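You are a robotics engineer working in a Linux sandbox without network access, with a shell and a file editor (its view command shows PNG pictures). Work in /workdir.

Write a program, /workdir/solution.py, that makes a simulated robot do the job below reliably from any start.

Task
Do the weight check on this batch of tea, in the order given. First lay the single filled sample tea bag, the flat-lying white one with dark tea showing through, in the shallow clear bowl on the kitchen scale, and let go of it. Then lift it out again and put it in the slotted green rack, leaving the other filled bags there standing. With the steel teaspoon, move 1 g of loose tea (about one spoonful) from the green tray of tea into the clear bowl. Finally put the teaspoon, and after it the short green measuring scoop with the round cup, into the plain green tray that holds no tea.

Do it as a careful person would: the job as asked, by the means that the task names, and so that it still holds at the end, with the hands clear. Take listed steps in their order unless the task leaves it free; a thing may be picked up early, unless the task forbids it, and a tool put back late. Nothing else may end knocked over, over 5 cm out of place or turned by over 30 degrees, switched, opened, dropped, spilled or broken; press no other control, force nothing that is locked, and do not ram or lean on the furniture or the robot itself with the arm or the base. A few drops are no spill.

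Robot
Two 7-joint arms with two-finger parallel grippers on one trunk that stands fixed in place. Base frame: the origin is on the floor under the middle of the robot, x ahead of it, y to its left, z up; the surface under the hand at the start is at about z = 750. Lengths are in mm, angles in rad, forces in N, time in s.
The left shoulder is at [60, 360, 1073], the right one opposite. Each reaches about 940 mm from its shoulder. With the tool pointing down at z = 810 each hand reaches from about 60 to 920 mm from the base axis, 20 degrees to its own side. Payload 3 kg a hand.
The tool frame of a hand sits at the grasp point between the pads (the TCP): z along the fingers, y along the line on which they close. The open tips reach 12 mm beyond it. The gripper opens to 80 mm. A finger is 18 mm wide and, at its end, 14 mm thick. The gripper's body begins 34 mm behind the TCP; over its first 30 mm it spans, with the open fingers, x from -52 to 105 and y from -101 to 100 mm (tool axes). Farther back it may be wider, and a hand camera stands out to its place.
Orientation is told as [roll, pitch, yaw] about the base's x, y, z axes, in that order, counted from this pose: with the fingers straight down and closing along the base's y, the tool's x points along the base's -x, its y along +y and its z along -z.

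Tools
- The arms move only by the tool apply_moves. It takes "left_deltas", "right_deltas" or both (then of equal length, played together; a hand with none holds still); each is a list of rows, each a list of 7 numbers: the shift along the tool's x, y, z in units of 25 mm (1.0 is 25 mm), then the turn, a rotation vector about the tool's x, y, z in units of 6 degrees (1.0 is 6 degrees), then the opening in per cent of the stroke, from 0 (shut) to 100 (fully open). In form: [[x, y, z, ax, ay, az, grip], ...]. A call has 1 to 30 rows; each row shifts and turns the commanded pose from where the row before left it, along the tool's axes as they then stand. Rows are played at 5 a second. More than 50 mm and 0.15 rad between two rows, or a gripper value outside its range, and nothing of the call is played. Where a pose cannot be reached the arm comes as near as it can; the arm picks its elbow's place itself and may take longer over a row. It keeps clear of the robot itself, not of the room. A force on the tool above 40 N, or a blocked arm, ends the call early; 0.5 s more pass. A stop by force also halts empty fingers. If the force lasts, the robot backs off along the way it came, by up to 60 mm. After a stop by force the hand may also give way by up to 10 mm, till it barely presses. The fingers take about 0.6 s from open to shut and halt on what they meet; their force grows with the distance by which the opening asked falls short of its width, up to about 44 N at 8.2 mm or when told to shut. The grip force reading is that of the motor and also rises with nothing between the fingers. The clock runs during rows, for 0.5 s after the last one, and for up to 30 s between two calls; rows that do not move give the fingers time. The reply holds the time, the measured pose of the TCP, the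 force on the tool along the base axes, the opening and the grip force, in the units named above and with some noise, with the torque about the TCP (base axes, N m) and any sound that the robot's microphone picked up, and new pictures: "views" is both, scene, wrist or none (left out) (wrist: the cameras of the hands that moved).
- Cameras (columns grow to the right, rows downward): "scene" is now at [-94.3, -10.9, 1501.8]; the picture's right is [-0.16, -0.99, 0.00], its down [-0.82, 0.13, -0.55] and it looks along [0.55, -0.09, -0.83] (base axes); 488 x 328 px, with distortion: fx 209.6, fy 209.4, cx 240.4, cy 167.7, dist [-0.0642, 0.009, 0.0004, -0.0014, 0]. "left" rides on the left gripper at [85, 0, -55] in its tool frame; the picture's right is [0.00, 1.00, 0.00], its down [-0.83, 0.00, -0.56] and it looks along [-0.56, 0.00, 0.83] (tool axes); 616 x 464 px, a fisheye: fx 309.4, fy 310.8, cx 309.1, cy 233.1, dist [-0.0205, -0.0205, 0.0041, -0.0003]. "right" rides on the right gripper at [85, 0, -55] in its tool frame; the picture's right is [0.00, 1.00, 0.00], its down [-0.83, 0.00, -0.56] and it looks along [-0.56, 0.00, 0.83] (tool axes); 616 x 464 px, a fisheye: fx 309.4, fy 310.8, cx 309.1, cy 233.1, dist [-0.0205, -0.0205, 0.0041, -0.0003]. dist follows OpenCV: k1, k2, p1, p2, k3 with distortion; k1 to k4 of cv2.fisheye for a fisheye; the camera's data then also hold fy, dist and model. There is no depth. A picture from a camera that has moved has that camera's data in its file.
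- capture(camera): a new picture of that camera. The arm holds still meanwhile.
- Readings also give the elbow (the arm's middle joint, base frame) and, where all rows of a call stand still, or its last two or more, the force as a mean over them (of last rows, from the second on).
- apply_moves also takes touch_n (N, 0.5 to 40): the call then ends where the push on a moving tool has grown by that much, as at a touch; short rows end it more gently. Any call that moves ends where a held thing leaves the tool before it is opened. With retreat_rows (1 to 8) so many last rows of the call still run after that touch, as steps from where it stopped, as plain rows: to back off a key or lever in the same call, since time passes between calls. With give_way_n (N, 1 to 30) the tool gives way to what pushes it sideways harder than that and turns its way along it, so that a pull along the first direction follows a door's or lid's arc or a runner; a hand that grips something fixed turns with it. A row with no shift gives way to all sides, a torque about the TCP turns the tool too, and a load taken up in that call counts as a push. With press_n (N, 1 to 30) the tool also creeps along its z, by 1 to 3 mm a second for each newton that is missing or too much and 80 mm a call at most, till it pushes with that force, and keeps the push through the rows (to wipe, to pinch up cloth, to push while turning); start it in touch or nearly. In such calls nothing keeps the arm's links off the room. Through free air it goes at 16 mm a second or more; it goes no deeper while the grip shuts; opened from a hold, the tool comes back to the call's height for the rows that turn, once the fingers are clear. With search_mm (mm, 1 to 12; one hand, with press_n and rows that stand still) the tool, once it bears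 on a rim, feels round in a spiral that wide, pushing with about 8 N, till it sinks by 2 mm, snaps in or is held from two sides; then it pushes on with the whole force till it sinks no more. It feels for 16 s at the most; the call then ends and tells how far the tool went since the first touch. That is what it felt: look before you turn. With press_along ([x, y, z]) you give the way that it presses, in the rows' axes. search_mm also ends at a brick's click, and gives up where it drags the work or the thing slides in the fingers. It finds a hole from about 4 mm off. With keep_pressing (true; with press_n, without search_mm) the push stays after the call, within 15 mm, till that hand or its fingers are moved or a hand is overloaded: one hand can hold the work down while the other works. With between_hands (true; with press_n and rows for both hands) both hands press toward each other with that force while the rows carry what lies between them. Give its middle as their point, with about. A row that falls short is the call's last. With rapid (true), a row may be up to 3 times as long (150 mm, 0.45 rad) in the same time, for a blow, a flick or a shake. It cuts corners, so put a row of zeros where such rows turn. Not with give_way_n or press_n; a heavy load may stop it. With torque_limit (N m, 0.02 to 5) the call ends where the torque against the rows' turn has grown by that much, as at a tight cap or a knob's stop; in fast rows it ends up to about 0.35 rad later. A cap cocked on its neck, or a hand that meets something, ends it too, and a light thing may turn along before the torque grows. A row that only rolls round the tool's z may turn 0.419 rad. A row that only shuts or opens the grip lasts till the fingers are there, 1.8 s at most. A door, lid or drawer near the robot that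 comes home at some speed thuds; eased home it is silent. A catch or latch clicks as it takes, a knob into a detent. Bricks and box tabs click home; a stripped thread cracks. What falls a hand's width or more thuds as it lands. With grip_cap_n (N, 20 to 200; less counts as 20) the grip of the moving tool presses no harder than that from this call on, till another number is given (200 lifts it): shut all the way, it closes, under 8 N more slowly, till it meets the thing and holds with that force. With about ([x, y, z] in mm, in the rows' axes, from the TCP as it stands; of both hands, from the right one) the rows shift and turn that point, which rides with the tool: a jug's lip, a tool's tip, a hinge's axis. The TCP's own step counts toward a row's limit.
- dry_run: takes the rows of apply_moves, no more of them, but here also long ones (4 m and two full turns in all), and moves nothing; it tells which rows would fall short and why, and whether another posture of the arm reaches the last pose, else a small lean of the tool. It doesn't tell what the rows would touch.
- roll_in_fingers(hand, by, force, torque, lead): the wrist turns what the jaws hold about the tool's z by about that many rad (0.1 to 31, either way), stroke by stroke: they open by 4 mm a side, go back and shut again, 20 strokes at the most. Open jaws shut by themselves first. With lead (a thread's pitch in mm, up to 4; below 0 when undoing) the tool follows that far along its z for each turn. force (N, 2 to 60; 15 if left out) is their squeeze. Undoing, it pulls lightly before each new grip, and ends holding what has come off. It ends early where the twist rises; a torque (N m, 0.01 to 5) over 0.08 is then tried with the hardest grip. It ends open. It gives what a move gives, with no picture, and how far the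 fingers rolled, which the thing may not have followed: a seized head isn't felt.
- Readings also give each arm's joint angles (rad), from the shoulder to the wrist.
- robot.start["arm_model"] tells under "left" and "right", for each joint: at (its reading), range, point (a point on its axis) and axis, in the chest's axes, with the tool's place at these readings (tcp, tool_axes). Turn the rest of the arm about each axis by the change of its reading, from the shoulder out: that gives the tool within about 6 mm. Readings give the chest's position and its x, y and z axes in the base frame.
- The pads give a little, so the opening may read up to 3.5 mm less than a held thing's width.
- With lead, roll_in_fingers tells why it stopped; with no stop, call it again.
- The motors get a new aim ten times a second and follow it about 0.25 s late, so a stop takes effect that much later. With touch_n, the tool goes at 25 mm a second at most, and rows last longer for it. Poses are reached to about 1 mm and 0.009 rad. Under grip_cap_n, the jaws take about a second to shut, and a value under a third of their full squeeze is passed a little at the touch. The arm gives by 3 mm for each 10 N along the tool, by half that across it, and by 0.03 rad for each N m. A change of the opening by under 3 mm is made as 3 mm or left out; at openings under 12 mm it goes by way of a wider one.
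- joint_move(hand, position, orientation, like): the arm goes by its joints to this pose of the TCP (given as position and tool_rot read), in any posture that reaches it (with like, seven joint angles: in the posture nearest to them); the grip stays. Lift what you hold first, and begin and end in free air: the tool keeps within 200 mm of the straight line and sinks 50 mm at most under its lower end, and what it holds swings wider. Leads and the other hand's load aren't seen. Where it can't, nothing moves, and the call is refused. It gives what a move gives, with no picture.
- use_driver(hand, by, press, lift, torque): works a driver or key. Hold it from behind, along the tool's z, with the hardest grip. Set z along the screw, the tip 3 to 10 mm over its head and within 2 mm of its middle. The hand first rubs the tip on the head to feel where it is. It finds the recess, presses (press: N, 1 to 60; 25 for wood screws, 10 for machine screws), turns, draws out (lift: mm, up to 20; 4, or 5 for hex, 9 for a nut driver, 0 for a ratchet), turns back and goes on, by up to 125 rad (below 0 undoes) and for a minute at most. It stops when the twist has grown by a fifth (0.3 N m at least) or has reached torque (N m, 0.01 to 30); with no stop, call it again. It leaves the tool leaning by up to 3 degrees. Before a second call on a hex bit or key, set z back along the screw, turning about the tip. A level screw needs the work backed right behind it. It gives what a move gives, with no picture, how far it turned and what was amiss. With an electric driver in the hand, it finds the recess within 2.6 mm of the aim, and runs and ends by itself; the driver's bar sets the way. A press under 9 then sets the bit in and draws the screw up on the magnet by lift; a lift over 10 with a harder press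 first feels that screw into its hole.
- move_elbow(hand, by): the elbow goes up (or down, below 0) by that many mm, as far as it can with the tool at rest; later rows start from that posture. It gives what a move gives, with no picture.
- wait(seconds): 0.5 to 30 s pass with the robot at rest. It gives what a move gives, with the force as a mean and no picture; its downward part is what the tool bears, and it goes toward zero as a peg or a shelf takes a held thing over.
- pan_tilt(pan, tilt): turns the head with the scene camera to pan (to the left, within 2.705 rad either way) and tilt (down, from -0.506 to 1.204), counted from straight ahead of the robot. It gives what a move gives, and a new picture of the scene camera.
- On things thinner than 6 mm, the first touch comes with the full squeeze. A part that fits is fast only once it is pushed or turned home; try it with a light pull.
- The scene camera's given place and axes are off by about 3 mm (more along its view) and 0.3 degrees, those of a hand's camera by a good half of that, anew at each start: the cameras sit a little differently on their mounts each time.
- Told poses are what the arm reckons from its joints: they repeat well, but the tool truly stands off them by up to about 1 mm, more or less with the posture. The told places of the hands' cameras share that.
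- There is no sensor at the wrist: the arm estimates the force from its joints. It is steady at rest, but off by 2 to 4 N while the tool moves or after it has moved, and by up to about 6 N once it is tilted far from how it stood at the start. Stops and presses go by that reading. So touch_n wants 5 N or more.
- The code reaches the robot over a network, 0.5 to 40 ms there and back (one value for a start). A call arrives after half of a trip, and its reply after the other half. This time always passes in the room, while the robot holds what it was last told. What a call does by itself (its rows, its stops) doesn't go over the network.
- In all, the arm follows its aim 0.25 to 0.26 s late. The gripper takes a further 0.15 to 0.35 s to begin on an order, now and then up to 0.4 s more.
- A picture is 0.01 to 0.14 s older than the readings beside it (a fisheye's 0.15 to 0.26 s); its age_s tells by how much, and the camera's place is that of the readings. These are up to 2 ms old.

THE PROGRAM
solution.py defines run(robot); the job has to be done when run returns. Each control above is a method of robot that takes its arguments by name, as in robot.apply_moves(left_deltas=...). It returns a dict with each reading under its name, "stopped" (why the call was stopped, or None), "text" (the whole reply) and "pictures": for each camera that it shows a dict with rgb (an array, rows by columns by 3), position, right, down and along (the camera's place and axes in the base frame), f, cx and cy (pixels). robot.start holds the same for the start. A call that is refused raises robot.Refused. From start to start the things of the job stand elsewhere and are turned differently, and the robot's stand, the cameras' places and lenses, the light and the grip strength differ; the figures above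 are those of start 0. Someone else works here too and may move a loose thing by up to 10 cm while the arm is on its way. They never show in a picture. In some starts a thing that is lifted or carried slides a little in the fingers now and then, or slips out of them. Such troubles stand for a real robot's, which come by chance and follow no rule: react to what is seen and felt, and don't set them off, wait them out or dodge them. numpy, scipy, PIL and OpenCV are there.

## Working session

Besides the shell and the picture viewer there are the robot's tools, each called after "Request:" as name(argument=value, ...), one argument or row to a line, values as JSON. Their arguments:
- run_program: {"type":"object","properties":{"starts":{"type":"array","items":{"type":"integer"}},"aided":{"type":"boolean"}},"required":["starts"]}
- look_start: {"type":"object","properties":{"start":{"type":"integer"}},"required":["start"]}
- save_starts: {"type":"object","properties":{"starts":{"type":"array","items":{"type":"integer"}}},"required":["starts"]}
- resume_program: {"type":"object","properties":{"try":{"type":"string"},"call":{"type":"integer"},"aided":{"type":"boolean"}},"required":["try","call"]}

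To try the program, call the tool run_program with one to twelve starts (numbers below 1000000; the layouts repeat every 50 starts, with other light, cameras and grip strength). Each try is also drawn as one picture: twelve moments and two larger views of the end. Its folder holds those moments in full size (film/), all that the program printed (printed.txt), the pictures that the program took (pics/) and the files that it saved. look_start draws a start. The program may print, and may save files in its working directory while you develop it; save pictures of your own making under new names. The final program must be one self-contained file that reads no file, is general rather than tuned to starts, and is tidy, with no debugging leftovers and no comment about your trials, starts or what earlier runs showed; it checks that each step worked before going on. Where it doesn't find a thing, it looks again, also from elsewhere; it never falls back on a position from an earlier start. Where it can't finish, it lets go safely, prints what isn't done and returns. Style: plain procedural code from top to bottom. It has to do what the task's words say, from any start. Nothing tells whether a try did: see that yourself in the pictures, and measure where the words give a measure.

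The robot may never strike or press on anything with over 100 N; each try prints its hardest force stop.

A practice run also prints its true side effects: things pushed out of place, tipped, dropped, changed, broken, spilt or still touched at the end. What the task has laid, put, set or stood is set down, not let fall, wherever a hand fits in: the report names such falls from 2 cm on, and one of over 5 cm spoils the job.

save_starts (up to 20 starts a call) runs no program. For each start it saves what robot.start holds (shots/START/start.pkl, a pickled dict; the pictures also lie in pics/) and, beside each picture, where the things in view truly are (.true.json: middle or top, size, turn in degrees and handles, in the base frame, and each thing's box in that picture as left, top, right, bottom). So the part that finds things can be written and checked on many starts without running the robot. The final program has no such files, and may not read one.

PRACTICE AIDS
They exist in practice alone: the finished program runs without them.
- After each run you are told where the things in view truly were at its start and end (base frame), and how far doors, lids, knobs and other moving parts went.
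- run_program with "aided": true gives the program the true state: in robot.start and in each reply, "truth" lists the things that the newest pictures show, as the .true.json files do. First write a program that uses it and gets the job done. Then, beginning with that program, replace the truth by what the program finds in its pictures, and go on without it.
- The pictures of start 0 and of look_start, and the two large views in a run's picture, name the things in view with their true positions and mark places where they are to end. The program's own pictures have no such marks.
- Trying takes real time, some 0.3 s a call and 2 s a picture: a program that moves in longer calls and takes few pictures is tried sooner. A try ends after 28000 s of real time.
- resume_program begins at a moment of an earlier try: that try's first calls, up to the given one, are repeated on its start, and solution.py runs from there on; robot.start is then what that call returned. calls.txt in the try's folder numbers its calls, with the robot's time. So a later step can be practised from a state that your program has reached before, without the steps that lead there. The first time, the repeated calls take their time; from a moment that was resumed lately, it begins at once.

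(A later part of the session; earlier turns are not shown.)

```bash
cd /workdir; cat src/a_head.py src/b_vision.py
```

```text
"""Weight check of a batch of tea, done with the right arm and its hand camera.

Lengths are in mm and angles in degrees. The pose of a thing is [x, y, z of what it stands on, yaw].
The pose of a hand is [x, y, z of its TCP, yaw, lean, roll].
"""
import itertools
from types import SimpleNamespace

import cv2
import numpy as np
from scipy.optimize import minimize
from scipy.spatial.transform import Rotation

TABLE = 750.0
DOWN = np.diag([-1.0, 1.0, -1.0])
UP = np.array([0.0, 0.0, 1.0])


class Mishap(Exception):
    """An attempt at a step went wrong."""


# ---------------------------------------------------------------- geometry

def turn(yaw=0.0, pitch=0.0, roll=0.0):
    return Rotation.from_euler('ZYX', [yaw, pitch, roll], degrees=True).as_matrix()


def axes(yaw=0.0, lean=0.0, roll=0.0):
    """Axes of a hand that points down. A positive lean raises its camera."""
    return turn(yaw, lean, roll) @ DOWN


def wrap(angle, period=360.0):
    return (angle + period / 2) % period - period / 2


def ramp(value, low, high):
    return np.clip((value - low) / (high - low), 0.0, 1.0)


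def placed(pose, points):
    """Points given in a thing's own axes, in the base frame."""
    return np.asarray(points, float) @ turn(pose[3]).T + pose[:3]


def lattice(xs, ys, zs):
    return np.stack(np.meshgrid(xs, ys, zs, indexing='ij'), axis=-1).reshape(-1, 3).astype(float)


def oblong(length, width, z):
    return np.array([[length, -width, 2 * z], [length, width, 2 * z], [-length, width, 2 * z],
                     [-length, -width, 2 * z], [length, -width, 2 * z]]) / 2


def arc(radius, z, first=0.0, last=360.0):
    angles = np.radians(np.linspace(first, last, 37))
    return np.column_stack([radius * np.cos(angles), radius * np.sin(angles), np.full(37, z)])


def mirrored(half):
    """Closed outline from its left half, which is listed from the front end to the back end."""
    half = np.array(half, float)
    return np.vstack([half, half[::-1] * [1, -1, 1], half[:1]])


def trace(outline, spacing):
    """Evenly spaced points on a counter-clockwise outline, and its outward normals there."""
    along = np.concatenate([[0], np.cumsum(np.linalg.norm(np.diff(outline, axis=0), axis=1))])
    marks = np.linspace(0, along[-1], int(along[-1] / spacing) + 1)
    ends = np.column_stack([np.interp(marks, along, outline[:, k]) for k in range(3)])
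    normals = np.cross(np.diff(ends, axis=0), UP)
    return (ends[1:] + ends[:-1]) / 2, normals / np.linalg.norm(normals, axis=1, keepdims=True)


def edge(colour, outline, spacing, inside, outside, weight=1.0):
    """Part of a shape: the colour is there just inside the outline, and is not there just outside it."""
    points, normals = trace(outline, spacing)
    inner = np.vstack([points - depth * normals for depth in inside])
    outer = np.vstack([points + depth * normals for depth in outside])
    weights = np.concatenate([np.full(len(inner), 0.5 / len(inner)), np.full(len(outer), -0.5 / len(outer))])
    return colour, np.vstack([inner, outer]), weight * weights


def fill(colour, points, weight):
    """Part of a shape: the colour is there at all these points."""
    return colour, points, np.full(len(points), weight / len(points))


# ---------------------------------------------------------------- what the things look like

SPOON_OUTLINE = mirrored([[69.5, 1.2, 7.5], [68.7, 4.9, 7.3], [65, 8.7, 7], [58.6, 12, 6.8], [51, 14.2, 6.8],
                          [44, 14.6, 7.2], [36.6, 13.4, 8], [30.6, 10.9, 9], [26.4, 7.2, 10.3], [23.6, 3, 11.3],
                          [18, 2.3, 12], [9, 2, 11], [-15, 3, 7], [-45, 4, 2.5], [-66, 4.2, 2], [-70, 2.5, 3]])
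UPTURNED_OUTLINE = SPOON_OUTLINE @ [[1, 0, -0.097], [0, 1, 0], [0, 0, -1]] + 15.2 * UP
SCOOP_OUTLINE = np.vstack([[[49, -4.5, 25], [49, 4.5, 25]], arc(25.2, 25, 17, 343), [[49, -4.5, 25]]])
RACK_FRONT = np.array([[40, 151, 41], [-75, 151, 43], [-85, 125, 45], [-85, -125, 45], [-75, -151, 43], [40, -151, 41]])
TRAY = [edge('greenish', oblong(289, 155, 60), 6, (2, 6), (2, 5), 0.5),
        fill('green', trace(oblong(262, 128, 57), 8)[0], 0.25)]
STAIN = lattice([15, 25, 35], [-20, -10, 0, 10, 20], [12])
TRAY_INSIDE = lattice(np.arange(-100, 101, 10), np.arange(-36, 37, 12), [30])

# For each kind of thing: its parts, and the angle after which it looks the same again.
SHAPES = {
    'tea tray': (TRAY + [fill('dark', TRAY_INSIDE, 0.25)], 180),
    'plain tray': (TRAY + [fill('greenish', TRAY_INSIDE, 0.25)], 180),
    'rack': ([edge('pale', RACK_FRONT, 4, (2, 6, 10), (2, 6, 10))], 360),
    'basket': ([edge('pink', oblong(312, 136, 73), 6, (2, 5), (2, 6))], 180),
    'bowl': ([edge('white', arc(79.5, 70), 4, (2, 6, 12), (2, 6), 0.8),
              fill('white', lattice(np.arange(-45, 46, 15), np.arange(-45, 46, 15), [45]), 0.2)], 1),
    'bag': ([edge('grey', oblong(100, 72, 6), 4, (3, 8, 16), (3, 8), 0.95),
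             fill('dim', STAIN, 0.05), fill('dim', STAIN * [-1, 1, 1], -0.05)], 360),
    'bag in bowl': ([edge('dim', oblong(42, 64, 14) + [25, 0, 0], 4, (4, 9, 15), (5, 10)),
                     fill('coloured', trace(oblong(58, 80, 14) + [25, 0, 0], 4)[0], -3)], 360),
    'spoon': ([edge('steel', SPOON_OUTLINE, 2, (1.2, 2.2), (1.5, 4, 7), 0.85),
               fill('steel', lattice(np.arange(34, 61, 4), [-6, -2, 2, 6], [8]), 0.15)], 360),
    'upturned spoon': ([edge('steel', UPTURNED_OUTLINE, 2, (1.2, 2.2), (1.5, 4, 7), 0.85),
                        fill('steel', lattice(np.arange(34, 61, 4), [-6, -2, 2, 6], [6]), 0.15)], 360),
    'scoop': ([edge('greenish', SCOOP_OUTLINE, 2, (1.5, 4), (1.5, 4, 8), 0.8),
               fill('greenish', lattice(np.arange(28, 47, 3), [-2, 2], [25]), 0.1),
               fill('green', arc(18, 22), 0.1)], 360),
    'fallen scoop': ([edge('greenish', arc(1, 22) * [26, 19, 1], 2, (3, 7, 11), (5, 10, 18, 28), 0.85),
                      fill('green', arc(8, 22), 0.15)], 180),
    'spoon in tray': ([edge('not green', SPOON_OUTLINE, 2, (1.2, 2.2), (1.5, 4, 7))], 360),
    'scoop in tray': ([edge('contour', arc(25.2, 25), 2, (0,), (-6, -4, 4))], 1),
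}
SPOON_ROLLS = {roll: (SPOON_OUTLINE - 7 * UP) @ turn(0, 0, roll).T + 7 * UP for roll in range(-18, 19, 6)}
SHAPES.update({('spoon', roll): ([edge('steel', outline, 2, (0.6, 1.5), (0.6, 1.5, 3))], 360)
               for roll, outline in SPOON_ROLLS.items()})


# ---------------------------------------------------------------- how much room the things and the hand take

# Rounded boxes (middle x, half length, half width, corner radius, height). A box that is lower than the
# one before it is a hollow in that one.
TRAY_BOXES = [(0, 145, 78, 8, 60), (0, 131, 64, 8, 42), (0, 125, 58, 8, 22)]
BOXES = {
    'tea tray': TRAY_BOXES[:2],
    'plain tray': TRAY_BOXES + [(0, 119, 52, 8, 3)],
    'rack': [(162, 247, 151, 10, 47), (-66, 18, 120, 0, 64), (157, 205, 117, 0, 26), (232, 177, 130, 0, 126)],
    'basket': [(0, 156, 68, 8, 73), (63, 93, 50, 0, 95)],
    'bowl': [(0, 112, 112, 112, 32), (0, 80, 80, 80, 70), (0, 70, 70, 70, 54), (0, 61, 61, 61, 43),
             (0, 52, 52, 52, 35)],
    'bag': [(0, 50, 36, 0, 17)],
    'spoon': [(-22, 48, 5, 0, 12), (47, 23, 15, 12, 13)],
    'scoop': [(36, 13, 7, 0, 24), (0, 26, 26, 26, 25)],
}
HAND = np.vstack([lattice([-23, 0, 23], np.linspace(-101, 101, 27), [-34]),
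                  lattice([-31, 31], np.linspace(-101, 101, 27), [-50, -75, -100]),
                  lattice([-52, -40], [-18, -6, 6, 18], [-46, -84]),
                  lattice([75, 88, 100, 113], [-19, -6, 6, 19], [-52, -85])])
CAMERA = np.array([85.0, 0.0, -55.0])
SHOULDER = np.array([60.0, -360.0, 1073.0])


def ground(things, points, margin=0.0):
    """Height of the table, or of what stands on it, under these points; things count as wider by the margin."""
    top = np.full(points.shape[:-1], TABLE)
    for kind, pose in things.items():
        local = (points - pose[:3]) @ turn(pose[3])
        relief, before = np.full(top.shape, -np.inf), 0
        for middle, length, width, radius, height in BOXES[kind]:
            x, y = np.abs(local[..., 0] - middle) - length + radius, np.abs(local[..., 1]) - width + radius
            outside = np.hypot(np.maximum(x, 0), np.maximum(y, 0)) + np.minimum(np.maximum(x, y), 0) - radius
            relief[outside < (margin if height > before else -margin)] = height
            before = height
        top = np.maximum(top, pose[2] + relief)
    return top


def without(things, *kinds):
    return {kind: pose for kind, pose in things.items() if kind not in kinds}


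def carried(hand, points):
    """Points given in the tool's axes, in the base frame."""
    return np.asarray(points, float) @ axes(*hand[3:]).T + hand[:3]


def finger_points(opening):
    tips = lattice([-9, 0, 9], opening / 2 + np.array([0, 7, 14]), [12, -10])
    knuckles = lattice([-10, 10], [opening / 2 + 26], [-22])
    one = np.vstack([tips, knuckles])
    return np.vstack([one, one * [1, -1, 1]])


def headroom(things, points, margin):
    """How far these points may sink before one of them meets something."""
    return np.min(points[..., 2] - ground(things, points, margin))


def slack(things, hand, opening):
    """How far the hand may sink from this pose. Nearly shut fingers go into a thing, which keeps room for them."""
    fingers = carried(hand, finger_points(opening))
    if opening < 16:
        fingers[:, 2] = np.maximum(fingers[:, 2], TABLE + 32)
    return min(headroom(things, carried(hand, HAND), 5) - 3, headroom(things, fingers, 2) + 1)


def off_the_wall(things, hand):
    """Room between the hand and the wall at the table's right end, which is a metre from the rack."""
    return carried(hand, HAND)[:, 1].min() - (things['rack'][1] - 980)


def fits(things, hand, opening):
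    return within_reach(hand) and slack(things, hand, opening) >= 0 and off_the_wall(things, hand) >= 0


def easy_yaw(hand):
    """The hand's yaw at which the wrist stands in the middle of its range."""
    return 45 + np.degrees(np.arctan2(hand[1] - SHOULDER[1], hand[0] - SHOULDER[0]))


def unwound(hand):
    """The same pose, with its yaw counted the way the wrist can get there."""
    hand = np.array(hand, float)
    hand[3] = easy_yaw(hand) + wrap(hand[3] - easy_yaw(hand))
    return hand


def stretch(hand):
    """Distance from the shoulder to the wrist; the arm is straight at about 720."""
    wrist = (carried(hand, [0, 0, -207]) - SHOULDER) @ axes(*hand[3:])
    return np.hypot(np.hypot(wrist[0], wrist[1]) - 88, wrist[2])


def within_reach(hand):
    return stretch(hand) < 712


# ---------------------------------------------------------------- seeing

def project(picture, points):
    """Columns and rows at which a hand's fisheye camera shows these points."""
    seen = (points - picture['position']) @ np.array([picture['right'], picture['down'], picture['along']]).T
    radius = np.hypot(seen[..., 0], seen[..., 1]) + 1e-9
    angle = np.minimum(np.arctan2(radius, seen[..., 2]), 1.5)
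    scale = angle * np.polyval([*picture['dist'][3::-1], 1.0], angle ** 2) / radius
    return picture['f'] * scale * seen[..., 0] + picture['cx'], picture['fy'] * scale * seen[..., 1] + picture['cy']


def sample(picture, image, points):
    """Values of an image from this picture at points of the base frame."""
    columns, rows = (np.atleast_2d(values).astype(np.float32) for values in project(picture, points))
    values = cv2.remap(image, columns, rows, cv2.INTER_LINEAR)
    return values if points.ndim == 3 else values[0]


def white_balance(picture):
    """Gains for red, green and blue that take the tint out of the bright, nearly colourless parts of a picture."""
    rgb = picture['rgb'].reshape(-1, 3) + 4.0
    gains = rgb[:, 1:2] / rgb
    pale = (np.abs(np.log(gains)).max(axis=1) < 0.25) & (rgb[:, 1] > 110) & (rgb.max(axis=1) < 250)
    return np.median(gains[pale], axis=0) if pale.sum() > 5000 else np.ones(3)


def colour_maps(picture, gains, opening):
    """For each colour a map that is +1 where it shows, -1 where it doesn't, and 0 where the hand hides the view."""
    rgb = (cv2.GaussianBlur(picture['rgb'].astype(np.float32), (0, 0), 0.6) + 4) * gains
    red, blue = np.log(rgb[..., 0] / rgb[..., 1]), np.log(rgb[..., 2] / rgb[..., 1])
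    light = rgb.max(axis=2)
    neutral = ramp(np.abs(red), 0.25, 0.1) * ramp(np.abs(blue), 0.3, 0.15)
    shade = cv2.GaussianBlur(np.log(rgb + 20), (0, 0), 0.8)
    slope = np.linalg.norm(np.gradient(shade, axis=(0, 1)), axis=(0, 3))
    maps = {
        'contour': ramp(slope, 0.02, 0.08),
        'red': ramp(red, 0.15, 0.35) * ramp(blue, 0.2, 0.1) * ramp(blue, -0.4, -0.25),
        'pink': ramp(red, 0.12, 0.3) * ramp(blue, 0.04, 0.13),
        'green': ramp(red, -0.03, -0.17) * ramp(blue, -0.45, -0.65) * ramp(light, 45, 70),
        'greenish': ramp(red, 0.0, -0.1) * ramp(light, 55, 85),
        'pale': ramp(red, 0.05, -0.08) * ramp(blue, -0.12, -0.25) * ramp(blue, -0.8, -0.6),
        'white': neutral * ramp(light, 95, 135),
        'grey': neutral * ramp(light, 65, 95),
        'steel': ramp(red, 0.42, 0.2) * (0.6 + 0.4 * ramp(light, 70, 110)) * ramp(red, -0.3, -0.15),
        'not green': ramp(red, -0.3, -0.1) * ramp(red, 0.42, 0.2),
        'dark': ramp(light, 105, 70),
        'coloured': 0.5 + 0.5 * ramp(np.abs(red), 0.15, 0.3),
        'dim': ramp(np.abs(red), 0.3, 0.15) * 3 * np.log(230 / np.clip(light, 90, 230)),
    }
    rows, columns = np.indices(light.shape)
    across, down = (columns - picture['cx']) / picture['f'], (rows - picture['cy']) / picture['fy']
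    fingers = (down > 0.24) & (np.abs(across) > np.arctan(opening / 220) - 0.04)
    free = (np.hypot(across, down) < 1.05) & (down < 0.5) & ~fingers
    return {name: ((2 * image - 1) * free).astype(np.float32) for name, image in maps.items()}


def likeness(picture, kind, pose):
    """How well the picture shows this kind of thing at this pose: 1 at the best, 0 for a blank."""
    return sum(weights @ sample(picture, picture['maps'][colour], placed(pose, points))
               for colour, points, weights in SHAPES[kind][0])


def sharpen(picture, kind, pose):
    """The best pose close to a rough one, and its likeness."""
    def shifted(step):
        return pose + [step[0], step[1], 0, step[2] * (SHAPES[kind][1] > 1)]
    best = minimize(lambda step: -likeness(picture, kind, shifted(step)), np.zeros(3), method='Nelder-Mead',
                    options={'initial_simplex': np.vstack([np.zeros(3), np.diag([2.5, 2.5, 2.0])]) - 0.5,
                             'xatol': 0.1, 'fatol': 1e-4})
    return shifted(best.x), -best.fun


def search(picture, kind, middle, reach, supports):
    """Best pose within reach of the middle for a thing on the table or in one of the supports, and its likeness."""
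    cell = 2.5
    parts, period = SHAPES[kind]
    border = int(max(np.linalg.norm(points[:, :2], axis=1).max() for _, points, _ in parts) / cell) + 2
    steps = cell * np.arange(-int(reach / cell) - border, int(reach / cell) + border + 1)
    floor = lattice(middle[0] + steps, middle[1] + steps, [0]).reshape(len(steps), len(steps), 3)
    floor[..., 2] = ground(supports, floor)
    plans = [cv2.GaussianBlur(sample(picture, picture['maps'][colour], floor + UP * points[:, 2].mean()), (0, 0), 0.6)
             for colour, points, _ in parts]
    floor = floor[border:-border, border:-border]
    found = []
    for yaw in range(0, period, 4):
        total = 0
        for plan, (_, points, weights) in zip(plans, parts):
            kernel = np.zeros((2 * border + 1, 2 * border + 1), np.float32)
            cells = np.rint(points @ turn(yaw).T / cell).astype(int) + border
            np.add.at(kernel, (cells[:, 0], cells[:, 1]), weights)
            total = total + cv2.filter2D(plan, -1, kernel)[border:-border, border:-border]
        total = np.where(floor[..., 2] < TABLE + 50, total, -1)
        at = np.unravel_index(np.argmax(total), total.shape)
        found.append((total[at], np.array([*floor[at], wrap(yaw, period) if period > 1 else 0])))
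    found.sort(key=lambda entry: -entry[0])
    return max((sharpen(picture, kind, pose) for _, pose in found[:4]), key=lambda entry: entry[1])
```

```bash
cd /workdir; cat src/c_motion.py src/d_find.py
```

```text
# ---------------------------------------------------------------- moving

def hand_pose(job, side='right'):
    roll, lean, yaw = np.degrees(job.reply[side + '_tool_rot'])
    hand = np.array([*job.reply[side + '_position'], yaw, lean, roll])
    return unwound(hand) if side == 'right' else hand


def raised(hand, by):
    return hand + [0, 0, by, 0, 0, 0]


def rows_along(start, goals, opening, step, twist):
    rows = []
    for goal in goals:
        change = np.asarray(goal, float) - start
        count = int(max(np.linalg.norm(change[:3]) / step, np.linalg.norm(change[3:]) / twist)) + 1
        poses = np.linspace(start, goal, count + 1)
        for before, after in zip(poses, poses[1:]):
            frame = axes(*before[3:])
            spin = Rotation.from_matrix(frame.T @ axes(*after[3:])).as_rotvec(degrees=True)
            rows.append([*((after - before)[:3] @ frame / 25), *(spin / 6), opening / 0.8])
        start = poses[-1]
    return [[float(value) for value in row] for row in rows]


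def move(job, goals, opening=None, step=35, twist=7, rest=0, side='right', **options):
    """Move the hand through these poses and rest there for some rows. Returns why it stopped early, if it did."""
    if opening is not None:
        job.opening[side] = opening
    rows = rows_along(hand_pose(job, side), goals, job.opening[side], step, twist)
    rows += [[0.0] * 6 + [job.opening[side] / 0.8]] * rest
    for first in range(0, len(rows), 30):
        job.reply = job.robot.apply_moves(**{side + '_deltas': rows[first:first + 30]}, **options)
        if job.reply['stopped']:
            return job.reply['stopped']
    return None


def move_freely(job, goals, side='right', **options):
    """A move that should meet nothing and arrive."""
    stopped = move(job, goals, side=side, **options)
    if stopped:
        raise Mishap(stopped)
    if goals and np.abs(hand_pose(job, side) - goals[-1]).max() > 8:
        raise Mishap('the hand did not get there')


def drawn_in(hand):
    """The pose, shifted toward the shoulder if it is out of reach."""
    toward = (SHOULDER - hand[:3]) * [1, 1, 0]
    return hand if within_reach(hand) else hand + [*toward / np.linalg.norm(toward) * (stretch(hand) - 700), 0, 0, 0]


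def travel(job, goal, load=(), pivot=(0, 0, 0), **options):
    """Go up, across and down to a pose, keeping the hand and the points of its load clear of everything.

    The pivot is the point of the tool that goes straight while the hand turns.
    """
    start, goal = hand_pose(job), unwound(goal)
    body = np.vstack([HAND, finger_points(job.reply['right_opening']), *load])
    way = np.linspace(start, goal, 25)
    way[:, :3] += np.linspace(carried(start, pivot), carried(goal, pivot), 25) - [carried(hand, pivot) for hand in way]
    detour = [drawn_in(hand) for hand in way[4:-1:4] if abs(goal[3] - start[3]) > 60 or not within_reach(hand)]
    lacks = [(hand[2], 22 - headroom(job.things, carried(hand, body), 12)) for hand in [*way, *detour]]
    if max(lack for _, lack in lacks) <= 0:
        return move_freely(job, [*detour, goal], **options)
    height = max(z + lack for z, lack in lacks)
    move_freely(job, [raised(hand, max(height - hand[2], 0)) for hand in (start, *detour, goal)] + [goal], **options)


def unwind(job):
    """Bring the arm back to its usual posture, high above the table, if its shoulder or wrist has wound up."""
    _, _, shoulder, _, forearm, wrist, _ = job.reply['right_joint angles']
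    if abs(shoulder) > 1.4 or (abs(forearm) > np.pi / 2 and wrist < 0):
        hand = hand_pose(job)
        move(job, [raised(hand, 1030 - hand[2])])
        job.reply = job.robot.joint_move(hand='right', position=[600, -200, 1030], orientation=[0, 0, 0],
                                         like=[0.2, 0.3, 0, 1.7, 0, 1.1, 0.2])


def reachable(job, goal):
    rows = rows_along(hand_pose(job), [raised(goal, 80), goal], job.opening['right'], 150, 30)
    return 'fall short' not in job.robot.dry_run(right_deltas=rows)['text']


def cheapest(job, options):
    """Of (cost, hand pose, ...) options, the one with the least cost that the arm can take."""
    for option in sorted(options, key=lambda option: option[0])[:25]:
        if reachable(job, option[1]):
            return option
    return None


def shifted_camera(picture, shift):
    return {**picture, 'position': picture['position'] + shift @ [picture['right'], picture['down'], picture['along']]}


def look(job):
    """A picture from the right hand, once it has come to rest. The elbow is raised first if it has swung aside."""
    if abs(job.reply['right_joint angles'][2]) > 0.45:
        job.reply = job.robot.move_elbow(hand='right', by=200)
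    move(job, [], rest=1)
    picture = job.robot.capture(camera='right')['pictures']['right']
    picture['maps'] = colour_maps(picture, job.gains, job.reply['right_opening'])
    return shifted_camera(picture, job.camera_shift)


# ---------------------------------------------------------------- finding the things

CONTAINERS = ('tea tray', 'plain tray', 'rack', 'basket', 'bowl')
LOOSE = ('bag', 'spoon', 'scoop')
LEAST_LIKENESS = {'tea tray': 0.55, 'plain tray': 0.6, 'rack': 0.7, 'basket': 0.33, 'bowl': 0.6,
                  'bag': 0.62, 'bag in bowl': 0.45, 'spoon': 0.5, 'spoon in tray': 0.47, 'scoop': 0.75,
                  'scoop in tray': 0.52, 'fallen scoop': 0.8}
LEAST_IN_PASSING = {'tea tray': 0.17, 'plain tray': 0.23, 'rack': 0.3, 'bowl': 0.4}
# Where a thing looks different: the container, the shape to look for there, and how far from its middle.
LOOKS_INSIDE = {'bag': ('bowl', 'bag in bowl', 18), 'spoon': ('plain tray', 'spoon in tray', 90),
                'scoop': ('plain tray', 'scoop in tray', 110)}
VIEW_HEIGHT = {'tea tray': 320, 'plain tray': 320, 'rack': 280, 'basket': 340, 'bowl': 250,
               'bag': 200, 'spoon': 200, 'scoop': 190}
OVERVIEWS = np.array([[560, -380, 1030, 0, 20, 0], [690, -350, 1030, 0, 10, 0], [690, -30, 1030, 0, 8, 0],
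                      [560, -50, 1030, 0, 20, 0], [500, 130, 1030, 0, 12, 0]], float)
OTHER_OVERVIEWS = np.array([[480, 60, 960, 0, 15, 0], [620, 60, 990, 0, 0, 0], [660, -160, 980, 0, 10, 0],
                            [480, -180, 960, 0, 15, 0], [640, -450, 990, 0, 10, 0], [480, -450, 960, 0, 15, 0]], float)


def inside(pose, place, things):
    x, y, _ = (pose[:3] - things[place][:3]) @ turn(things[place][3])
    middle, length, width, _, _ = BOXES[place][2]
    return abs(x - middle) < length and abs(y) < width and pose[2] < TABLE + 46


def lies_in(job, kind, place):
    return inside(job.things[kind], place, job.things)


def spot(job, picture, kind, middle, reach):
    """Pose of a thing in a picture, and by how much its likeness is above the least that counts."""
    supports = without(job.things, *LOOSE) if kind in LOOSE else {}
    pose, score = search(picture, kind, middle, reach, supports)
    found = [(pose, score - LEAST_LIKENESS[kind])]
    if kind == 'scoop' and found[0][1] <= 0:
        pose, score = search(picture, 'fallen scoop', middle, reach, supports)
        if ground(supports, pose[:3], 8) == TABLE:
            found.append((pose, min(score - LEAST_LIKENESS['fallen scoop'], 0.01)))
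    place, shape, spread = LOOKS_INSIDE.get(kind, (None, None, None))
    if place in supports and np.linalg.norm(supports[place][:2] - middle[:2]) < reach:
        pose, score = search(picture, shape, supports[place], spread, supports)
        if inside(pose, place, supports):
            found.append((pose, score - LEAST_LIKENESS[shape]))
    return max(found, key=lambda entry: entry[1])


def survey(job, kinds):
    """Look over the table for these things, from a second round of places if any of them doesn't show."""
    for overviews in (OVERVIEWS, OTHER_OVERVIEWS):
        pictures = []
        for hand in overviews:
            travel(job, hand, opening=80)
            pictures.append(look(job))
        missing = []
        for kind in kinds:
            found = [spot(job, picture, kind, picture['position'] + [40, 0, 0], 260) for picture in pictures]
            pose, surplus = max(found, key=lambda entry: entry[1])
            if surplus > 0:
                job.things[kind] = pose
            else:
                missing.append(kind)
        kinds = missing
        if not kinds:
            return
    raise Mishap('the ' + ' and the '.join(kinds) + ' cannot be found')


def hand_with_camera_at(place, yaw, lean):
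    return np.array([*(place - axes(yaw, lean) @ CAMERA), yaw, lean, 0])


def viewpoint(job, kind):
    """A pose within reach from which the camera sees a thing from as straight above as it can."""
    pose, height = job.things[kind], VIEW_HEIGHT[kind]
    for lean in range(15, -30, -5):
        hand = hand_with_camera_at(pose[:3] + [-height * np.tan(np.radians(22 - lean)), 0, height], 0, lean)
        hand[1] -= min(0, off_the_wall(job.things, hand))
        if within_reach(hand):
            break
    return hand


def locate(job, kind):
    """Measure a thing from close above. If it isn't where it was, search the table for it."""
    for _ in range(4):
        before = job.things[kind]
        travel(job, viewpoint(job, kind), opening=80)
        picture = look(job)
        pose, surplus = spot(job, picture, kind, before, 130)
        if surplus <= 0:
            survey(job, [kind])
            continue
        job.things[kind] = pose
        if np.linalg.norm(pose[:2] - before[:2]) < 45:
            return picture
    raise Mishap(f'the {kind} cannot be made out')


def check_in_passing(job, picture, kind):
    """See that a container is still in its place. The hand hides part of it, so it isn't doubted more than twice."""
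    before = job.things[kind]
    pose, score = search(picture, kind, before, 110, {})
    still = likeness(picture, kind, before)
    elsewhere = score > still + 0.1 and np.linalg.norm(pose[:2] - before[:2]) > 12
    if (elsewhere or still < LEAST_IN_PASSING[kind]) and job.doubts.count(kind) < 2:
        job.doubts.append(kind)
        raise Mishap(f'the {kind} seems to have been moved')


def calibrate_camera(job):
    """Find how the camera sits on its mount: seen from two sides, the bowl has to show at one and the same place."""
    bowl = job.things['bowl']
    pictures = []
    for yaw in (-90, 90):
        travel(job, hand_with_camera_at(bowl[:3] + UP * 235, yaw, 22))
        pictures.append(look(job))

    def misfit(guess):
        pose = bowl + [*guess[3:], 0, 0]
        return -sum(likeness(shifted_camera(picture, guess[:3]), 'bowl', pose) for picture in pictures) / 2

    best = minimize(misfit, np.zeros(5), method='Powell', bounds=[(-12, 12)] * 5, options={'xtol': 0.05, 'ftol': 1e-5})
    if -best.fun > LEAST_LIKENESS['bowl']:
        job.camera_shift = job.camera_shift + best.x[:3]
        job.things['bowl'] = bowl + [*best.x[3:], 0, 0]
```

```bash
cd /workdir; cat src/e_handle.py
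```

```text
# ---------------------------------------------------------------- picking up and setting down

def grips(offsets, spins, leans, rolls, opening, cap, skew_cost=0.0):
    """Ways to hold a thing, the better ones first in each list. Offset and spin are the hand's, in the thing's axes."""
    return [SimpleNamespace(offset=np.array(offset, float), spin=spin, lean=lean, roll=roll, opening=opening, cap=cap,
                            cost=2 * offsets.index(offset) + 0.25 * abs(lean - leans[0]) + 0.8 * abs(roll)
                            + skew_cost * abs(wrap(spin, 180)))
            for offset, spin, lean, roll in itertools.product(offsets, spins, leans, rolls)]


BAG_PINCHES = [(10, 0, 17), (0, 0, 17), (22, 0, 17), (30, 0, 17), (30, 8, 17), (30, -8, 17), (-12, 0, 17), (-24, 0, 17)]
BAG_GRIPS = grips(BAG_PINCHES, range(0, 360, 15), (0, -10, 10), (0,), 42, 20)
BAG_GRIPS_FOR_RACK = grips(BAG_PINCHES, (90, -90), (-10, 0, -15), (0,), 42, 20)
BAG_CORNERS = [(x, y, z) for z in (-15, 17) for x in (38, -38) for y in (0, 22, -22)]
BAG_CORNER_GRIPS = grips(BAG_CORNERS, range(0, 360, 15), (0, 15, -15, 30, -30), (0,), 34, 20)
SPOON_GRIPS = {side: grips([(-15, 0, 16 + abs(side))], (180,), (20,), (6 * side,), 26, 200) for side in (-1, 0, 1)}
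SPOON_GRIP = SPOON_GRIPS[0][0]
SPOON_NECK_GRIPS = [grip for roll, height in ((0, 14), (10, 17), (15, 18), (20, 19.5))
                    for grip in grips([(11, 0, height)], (0, 180), (0, 10), {roll, -roll}, 20, 200)]
SPOON_TURNING_GRIPS = grips([(-35, 0, 22), (-50, 0, 22)], (180, 0), (0, 10), (22, -22), 22, 200)
SPOON_DRAGS = grips([(47, 0, 21), (-55, 0, 21)], range(0, 360, 30), (0, 10, -10, 20, -20, 30), (0,), 0, 200)
SCOOP_SPINS = [half + spin for half in (0, 180) for spin in range(-54, 55, 18)]
SCOOP_GRIPS = grips([(0, 0, 27)], SCOOP_SPINS, (0, -10, 10), (0, 5, -5), 68, 20, 0.05)
SLANTED_SCOOP_GRIPS = grips([(0, 0, 27)], SCOOP_SPINS, (0, -10, 10, -20, 20), range(-15, 16, 5), 68, 20, 0.05)
SCOOP_DRAGS = grips([(0, 0, 28), (0, 0, 31)], range(0, 360, 15), (0, -10, 10), range(-20, 21, 10), 6, 200)

# The openings that show that a thing is held, the one that frees it, and the points of it that touch down first.
HELD_OPENING = {'bag': (0.7, 12), 'spoon': (0.6, 12), 'scoop': (10, 58)}
RELEASE_OPENING = {'bag': 32, 'spoon': 18, 'scoop': 59}
UNDERSIDE = {
    'bag': lattice([-5, 20], [-8, 8], [-3]),
    'spoon': np.vstack([SPOON_OUTLINE - [0, 0, 2], [[35, 0, 3], [45, 0, 0], [55, 0, 0.5], [63, 0, 2]]]),
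    'scoop': np.vstack([SCOOP_OUTLINE[::3] - [0, 0, 2], arc(14, 0)[::3]]),
}
HANGING_BAG = lattice([-35, 0, 35], [-35, 0, 35], [90])


def hand_for(pose, grip):
    return unwound([*placed(pose, grip.offset), pose[3] + grip.spin, grip.lean, grip.roll])


def in_tool(grip, points):
    return (np.asarray(points, float) - grip.offset) @ axes(grip.spin, grip.lean, grip.roll)


def awkwardness(things, hand):
    """Cost of a pose for being close to other things, and for the stretch of the arm and the twist of its wrist."""
    closeness = min(max(0, 18 - headroom(things, carried(hand, HAND), 14)), 30)
    twist = abs(hand[3] - easy_yaw(hand))
    return closeness / 2 + max(0, stretch(hand) - 695) / 2 + twist / 60 + max(0, twist - 140) / 3


def fitting(job, kind, choices, shift=(0, 0)):
    """The grips that there is room for, if the thing lay this far from its place."""
    others, pose = without(job.things, kind), job.things[kind] + [*shift, 0, 0]
    return [grip for grip in choices if fits(others, hand_for(pose, grip), grip.opening)]


def choose_grip(job, kind, choices):
    others = without(job.things, kind)
    hands = [(hand_for(job.things[kind], grip), grip) for grip in fitting(job, kind, choices)]
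    best = cheapest(job, [(grip.cost + awkwardness(others, hand), hand, grip) for hand, grip in hands])
    return best and best[2]


def holding(job):
    return job.held is not None and HELD_OPENING[job.held][0] < job.reply['right_opening'] < HELD_OPENING[job.held][1]


def dangles(job):
    """Whether the bag hangs down by its whole length: it was taken by one end, or has slid to its thin seam."""
    return job.held == 'bag' and (abs(job.grip.offset[0]) > 35 or job.reply['right_opening'] < 1.55)


def check_hold(job):
    if not holding(job):
        raise Mishap(f'the {job.held} is not in the fingers')


def agree(pose, other):
    return np.linalg.norm(pose[:2] - other[:2]) < 12 and abs(wrap(pose[3] - other[3])) < 10


def approach(job, kind, choices):
    """Bring the open fingers over a thing and see that it is still there; follow it if it isn't. Returns the grip."""
    unmoved = False
    for _ in range(5):
        grip = choose_grip(job, kind, choices)
        if not grip:
            raise Mishap(f'there is no room to take the {kind}')
        before = job.things[kind]
        travel(job, raised(hand_for(before, grip), 55), opening=grip.opening)
        pose, surplus = spot(job, look(job), kind, before, 120)
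        if surplus > -0.1 and agree(pose, before):
            job.things[kind] = before + [*(pose - before)[:3] / 2, wrap(pose[3] - before[3]) / 2]
            return grip
        if unmoved:
            return grip
        if surplus > 0:
            job.things[kind] = pose
        locate(job, kind)
        unmoved = agree(job.things[kind], before)
    raise Mishap(f'the {kind} does not stay in place')


def reach_for(job, kind, choices, deeper):
    """Lower the fingers to a thing, and this much deeper unless they touch. Returns the grip and whether they did."""
    grip = approach(job, kind, choices)
    hand = hand_for(job.things[kind], grip)
    hand[3] = hand_pose(job)[3] + wrap(hand[3] - hand_pose(job)[3])
    move_freely(job, [raised(hand, 36)])
    touched = move(job, [raised(hand, 8)], step=5, touch_n=8) or move(job, [raised(hand, -deeper)], step=2, touch_n=6)
    if hand_pose(job)[2] > hand[2] + 6:
        raise Mishap(f'the fingers met something above the {kind}')
    return grip, touched


def drag(job, kind, choices, way):
    """Draw a thing over the table through these shifts from its place, with the fingertips pressed into it."""
    for shift in way:
        choices = fitting(job, kind, choices, shift)
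    reach_for(job, kind, choices, 8)
    stopped = move(job, [hand_pose(job) + [*shift, 0, 0, 0, 0] for shift in way], step=8)
    job.things[kind] = job.things[kind] + [*way[-1], 0, 0]
    move(job, [], opening=0, rest=4)
    if stopped:
        raise Mishap(stopped)
    move_freely(job, [raised(hand_pose(job), 45)], step=8)


def lane(job):
    """The x of the bare strip between the table's edge and the containers."""
    return job.things['rack'][0] - 72


def lift(job):
    """Lift the held thing, and take it away from the table's edge as soon as there is room."""
    start, body = hand_pose(job), np.vstack([HAND, finger_points(job.reply['right_opening']), job.load])
    shifts, way = np.linspace(np.clip(lane(job) - job.origin[0], 0, 70), 0, 5), []
    for height in (9, 20, 40, 60):
        hands = [start + [shift, 0, height, 0, 0, 0] for shift in shifts]
        way.append(next((hand for hand in hands if headroom(job.things, carried(hand, body), 12) > 12), hands[-1]))
    move_freely(job, way, step=12)


def pick_up(job, kind, choices):
    grip, touched = reach_for(job, kind, choices, 8 if kind == 'spoon' else 0)
    if touched and kind != 'bag':
        move(job, [raised(hand_pose(job), 1.2)])
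    move(job, [], opening=0, rest=1, grip_cap_n=grip.cap)
    move(job, [], rest=3)
    job.held, job.grip, job.source, job.origin = kind, grip, hand_pose(job), job.things.pop(kind)
    job.middle, job.load = in_tool(grip, [0, 0, 0]), in_tool(grip, UNDERSIDE[kind])
    job.droop, job.laden, job.fallen = 0.0, False, False
    check_hold(job)
    lift(job)
    check_hold(job)


def carry(job, goal, **options):
    """Travel with the held thing, leaving room for it to swing in the fingers."""
    load = HANGING_BAG if dangles(job) else job.load
    travel(job, goal, [load @ turn(0, angle) for angle in (-20, 0, 20)], job.middle, **options)
    check_hold(job)


def carry_round(job, goal):
    """Carry by way of the lane, where a thing that slips does the least harm."""
    start = hand_pose(job)
    bends = [drawn_in(np.array([x, hand[1], TABLE + 90, *hand[3:]]))
             for x, hand in ((min(start[0], lane(job)), start), (lane(job), goal))]
    for hand in [*bends, goal] if abs(goal[1] - start[1]) > 80 else [goal]:
        if not dangles(job):
            carry(job, hand)
    if dangles(job):
        raise Mishap('the bag has slid in the fingers')


def pose_of_held(job, hand):
    """Where the held thing will lie if it is let go at this pose of the hand."""
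    middle = carried(hand, job.middle)
    return np.array([*middle[:2], ground(without(job.things, *LOOSE), middle), wrap(hand[3] - job.grip.spin)])


def choose_drop(job, place, spots, spins, leans, rolls):
    """The pose that sets the held thing down most nearly flat at one of these spots of a container."""
    container, options = job.things[place], []
    for (rank, spot_in_place), spin, lean, roll in itertools.product(enumerate(spots), spins, leans, rolls):
        target = placed(container, [*spot_in_place, 0])
        hand = unwound([*target, container[3] + spin, lean, roll])
        hand[:2] += (target - carried(hand, job.middle))[:2]
        hand[2] += 1 - headroom(job.things, carried(hand, job.load), 2)
        fall = max(0, -slack(job.things, hand, RELEASE_OPENING[job.held]))
        hand[2] += fall
        if fall < 12 and within_reach(hand):
            cost = 3 * carried(hand, job.middle)[2] + rank + abs(roll) / 3 + awkwardness(job.things, hand)
            options.append((cost, hand))
    best = cheapest(job, options)
    if not best:
        raise Mishap(f'there is no room for the {job.held} in the {place}')
    return best[1]


def set_down(job, hand):
    """Lower the held thing to this pose or till it touches, let go of it and draw back."""
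    carry(job, raised(hand, 14))
    move(job, [hand], step=2.5, touch_n=6)
    job.things[job.held] = pose_of_held(job, hand_pose(job))
    move(job, [], opening=RELEASE_OPENING[job.held], rest=3)
    job.held = None
    move_freely(job, [raised(hand_pose(job), 45)], step=12)


def spare_place(job):
    """A pose of the hand low over the emptiest stretch of the table in front of the trays."""
    tray, around = job.things['tea tray'], lattice(range(-60, 61, 10), range(-80, 81, 10), [0])
    places = placed(tray, lattice([-220], range(0, 200, 20), [50]))
    return np.array([*min(places, key=lambda place: ground(job.things, place + around).mean()), tray[3], 0, 0])


def shed_bag(job):
    """If the bag doesn't show where it was let go of, it may cling to the fingers: spread them low over the table."""
    travel(job, viewpoint(job, 'bag'))
    pose, surplus = spot(job, look(job), 'bag', job.things['bag'], 130)
    if surplus <= 0 or np.linalg.norm(pose[:2] - job.things['bag'][:2]) > 30:
        travel(job, spare_place(job), [HANGING_BAG])
        move(job, [raised(spare_place(job), height) for height in (-15, 10, -15, 10)], opening=80, rest=8)
        job.fallen = True


def is_put_in(job, kind, place, choices):
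    """Whether a thing is in a container. If it fell there, that only counts where it can't be taken again."""
    locate(job, kind)
    return lies_in(job, kind, place) and not (job.fallen and choose_grip(job, kind, choices))


def put_in(job, place, spots, spins, leans, rolls=(0,)):
    """Set the held thing down in a container, and see that it lies there."""
    kind = job.held
    hand = choose_drop(job, place, spots, spins, leans, rolls)
    carry_round(job, raised(hand, 70))
    check_in_passing(job, look(job), place)
    set_down(job, hand)
    if kind == 'bag':
        shed_bag(job)
    locate(job, kind)
    if not lies_in(job, kind, place):
        raise Mishap(f'the {kind} is not in the {place}')
```

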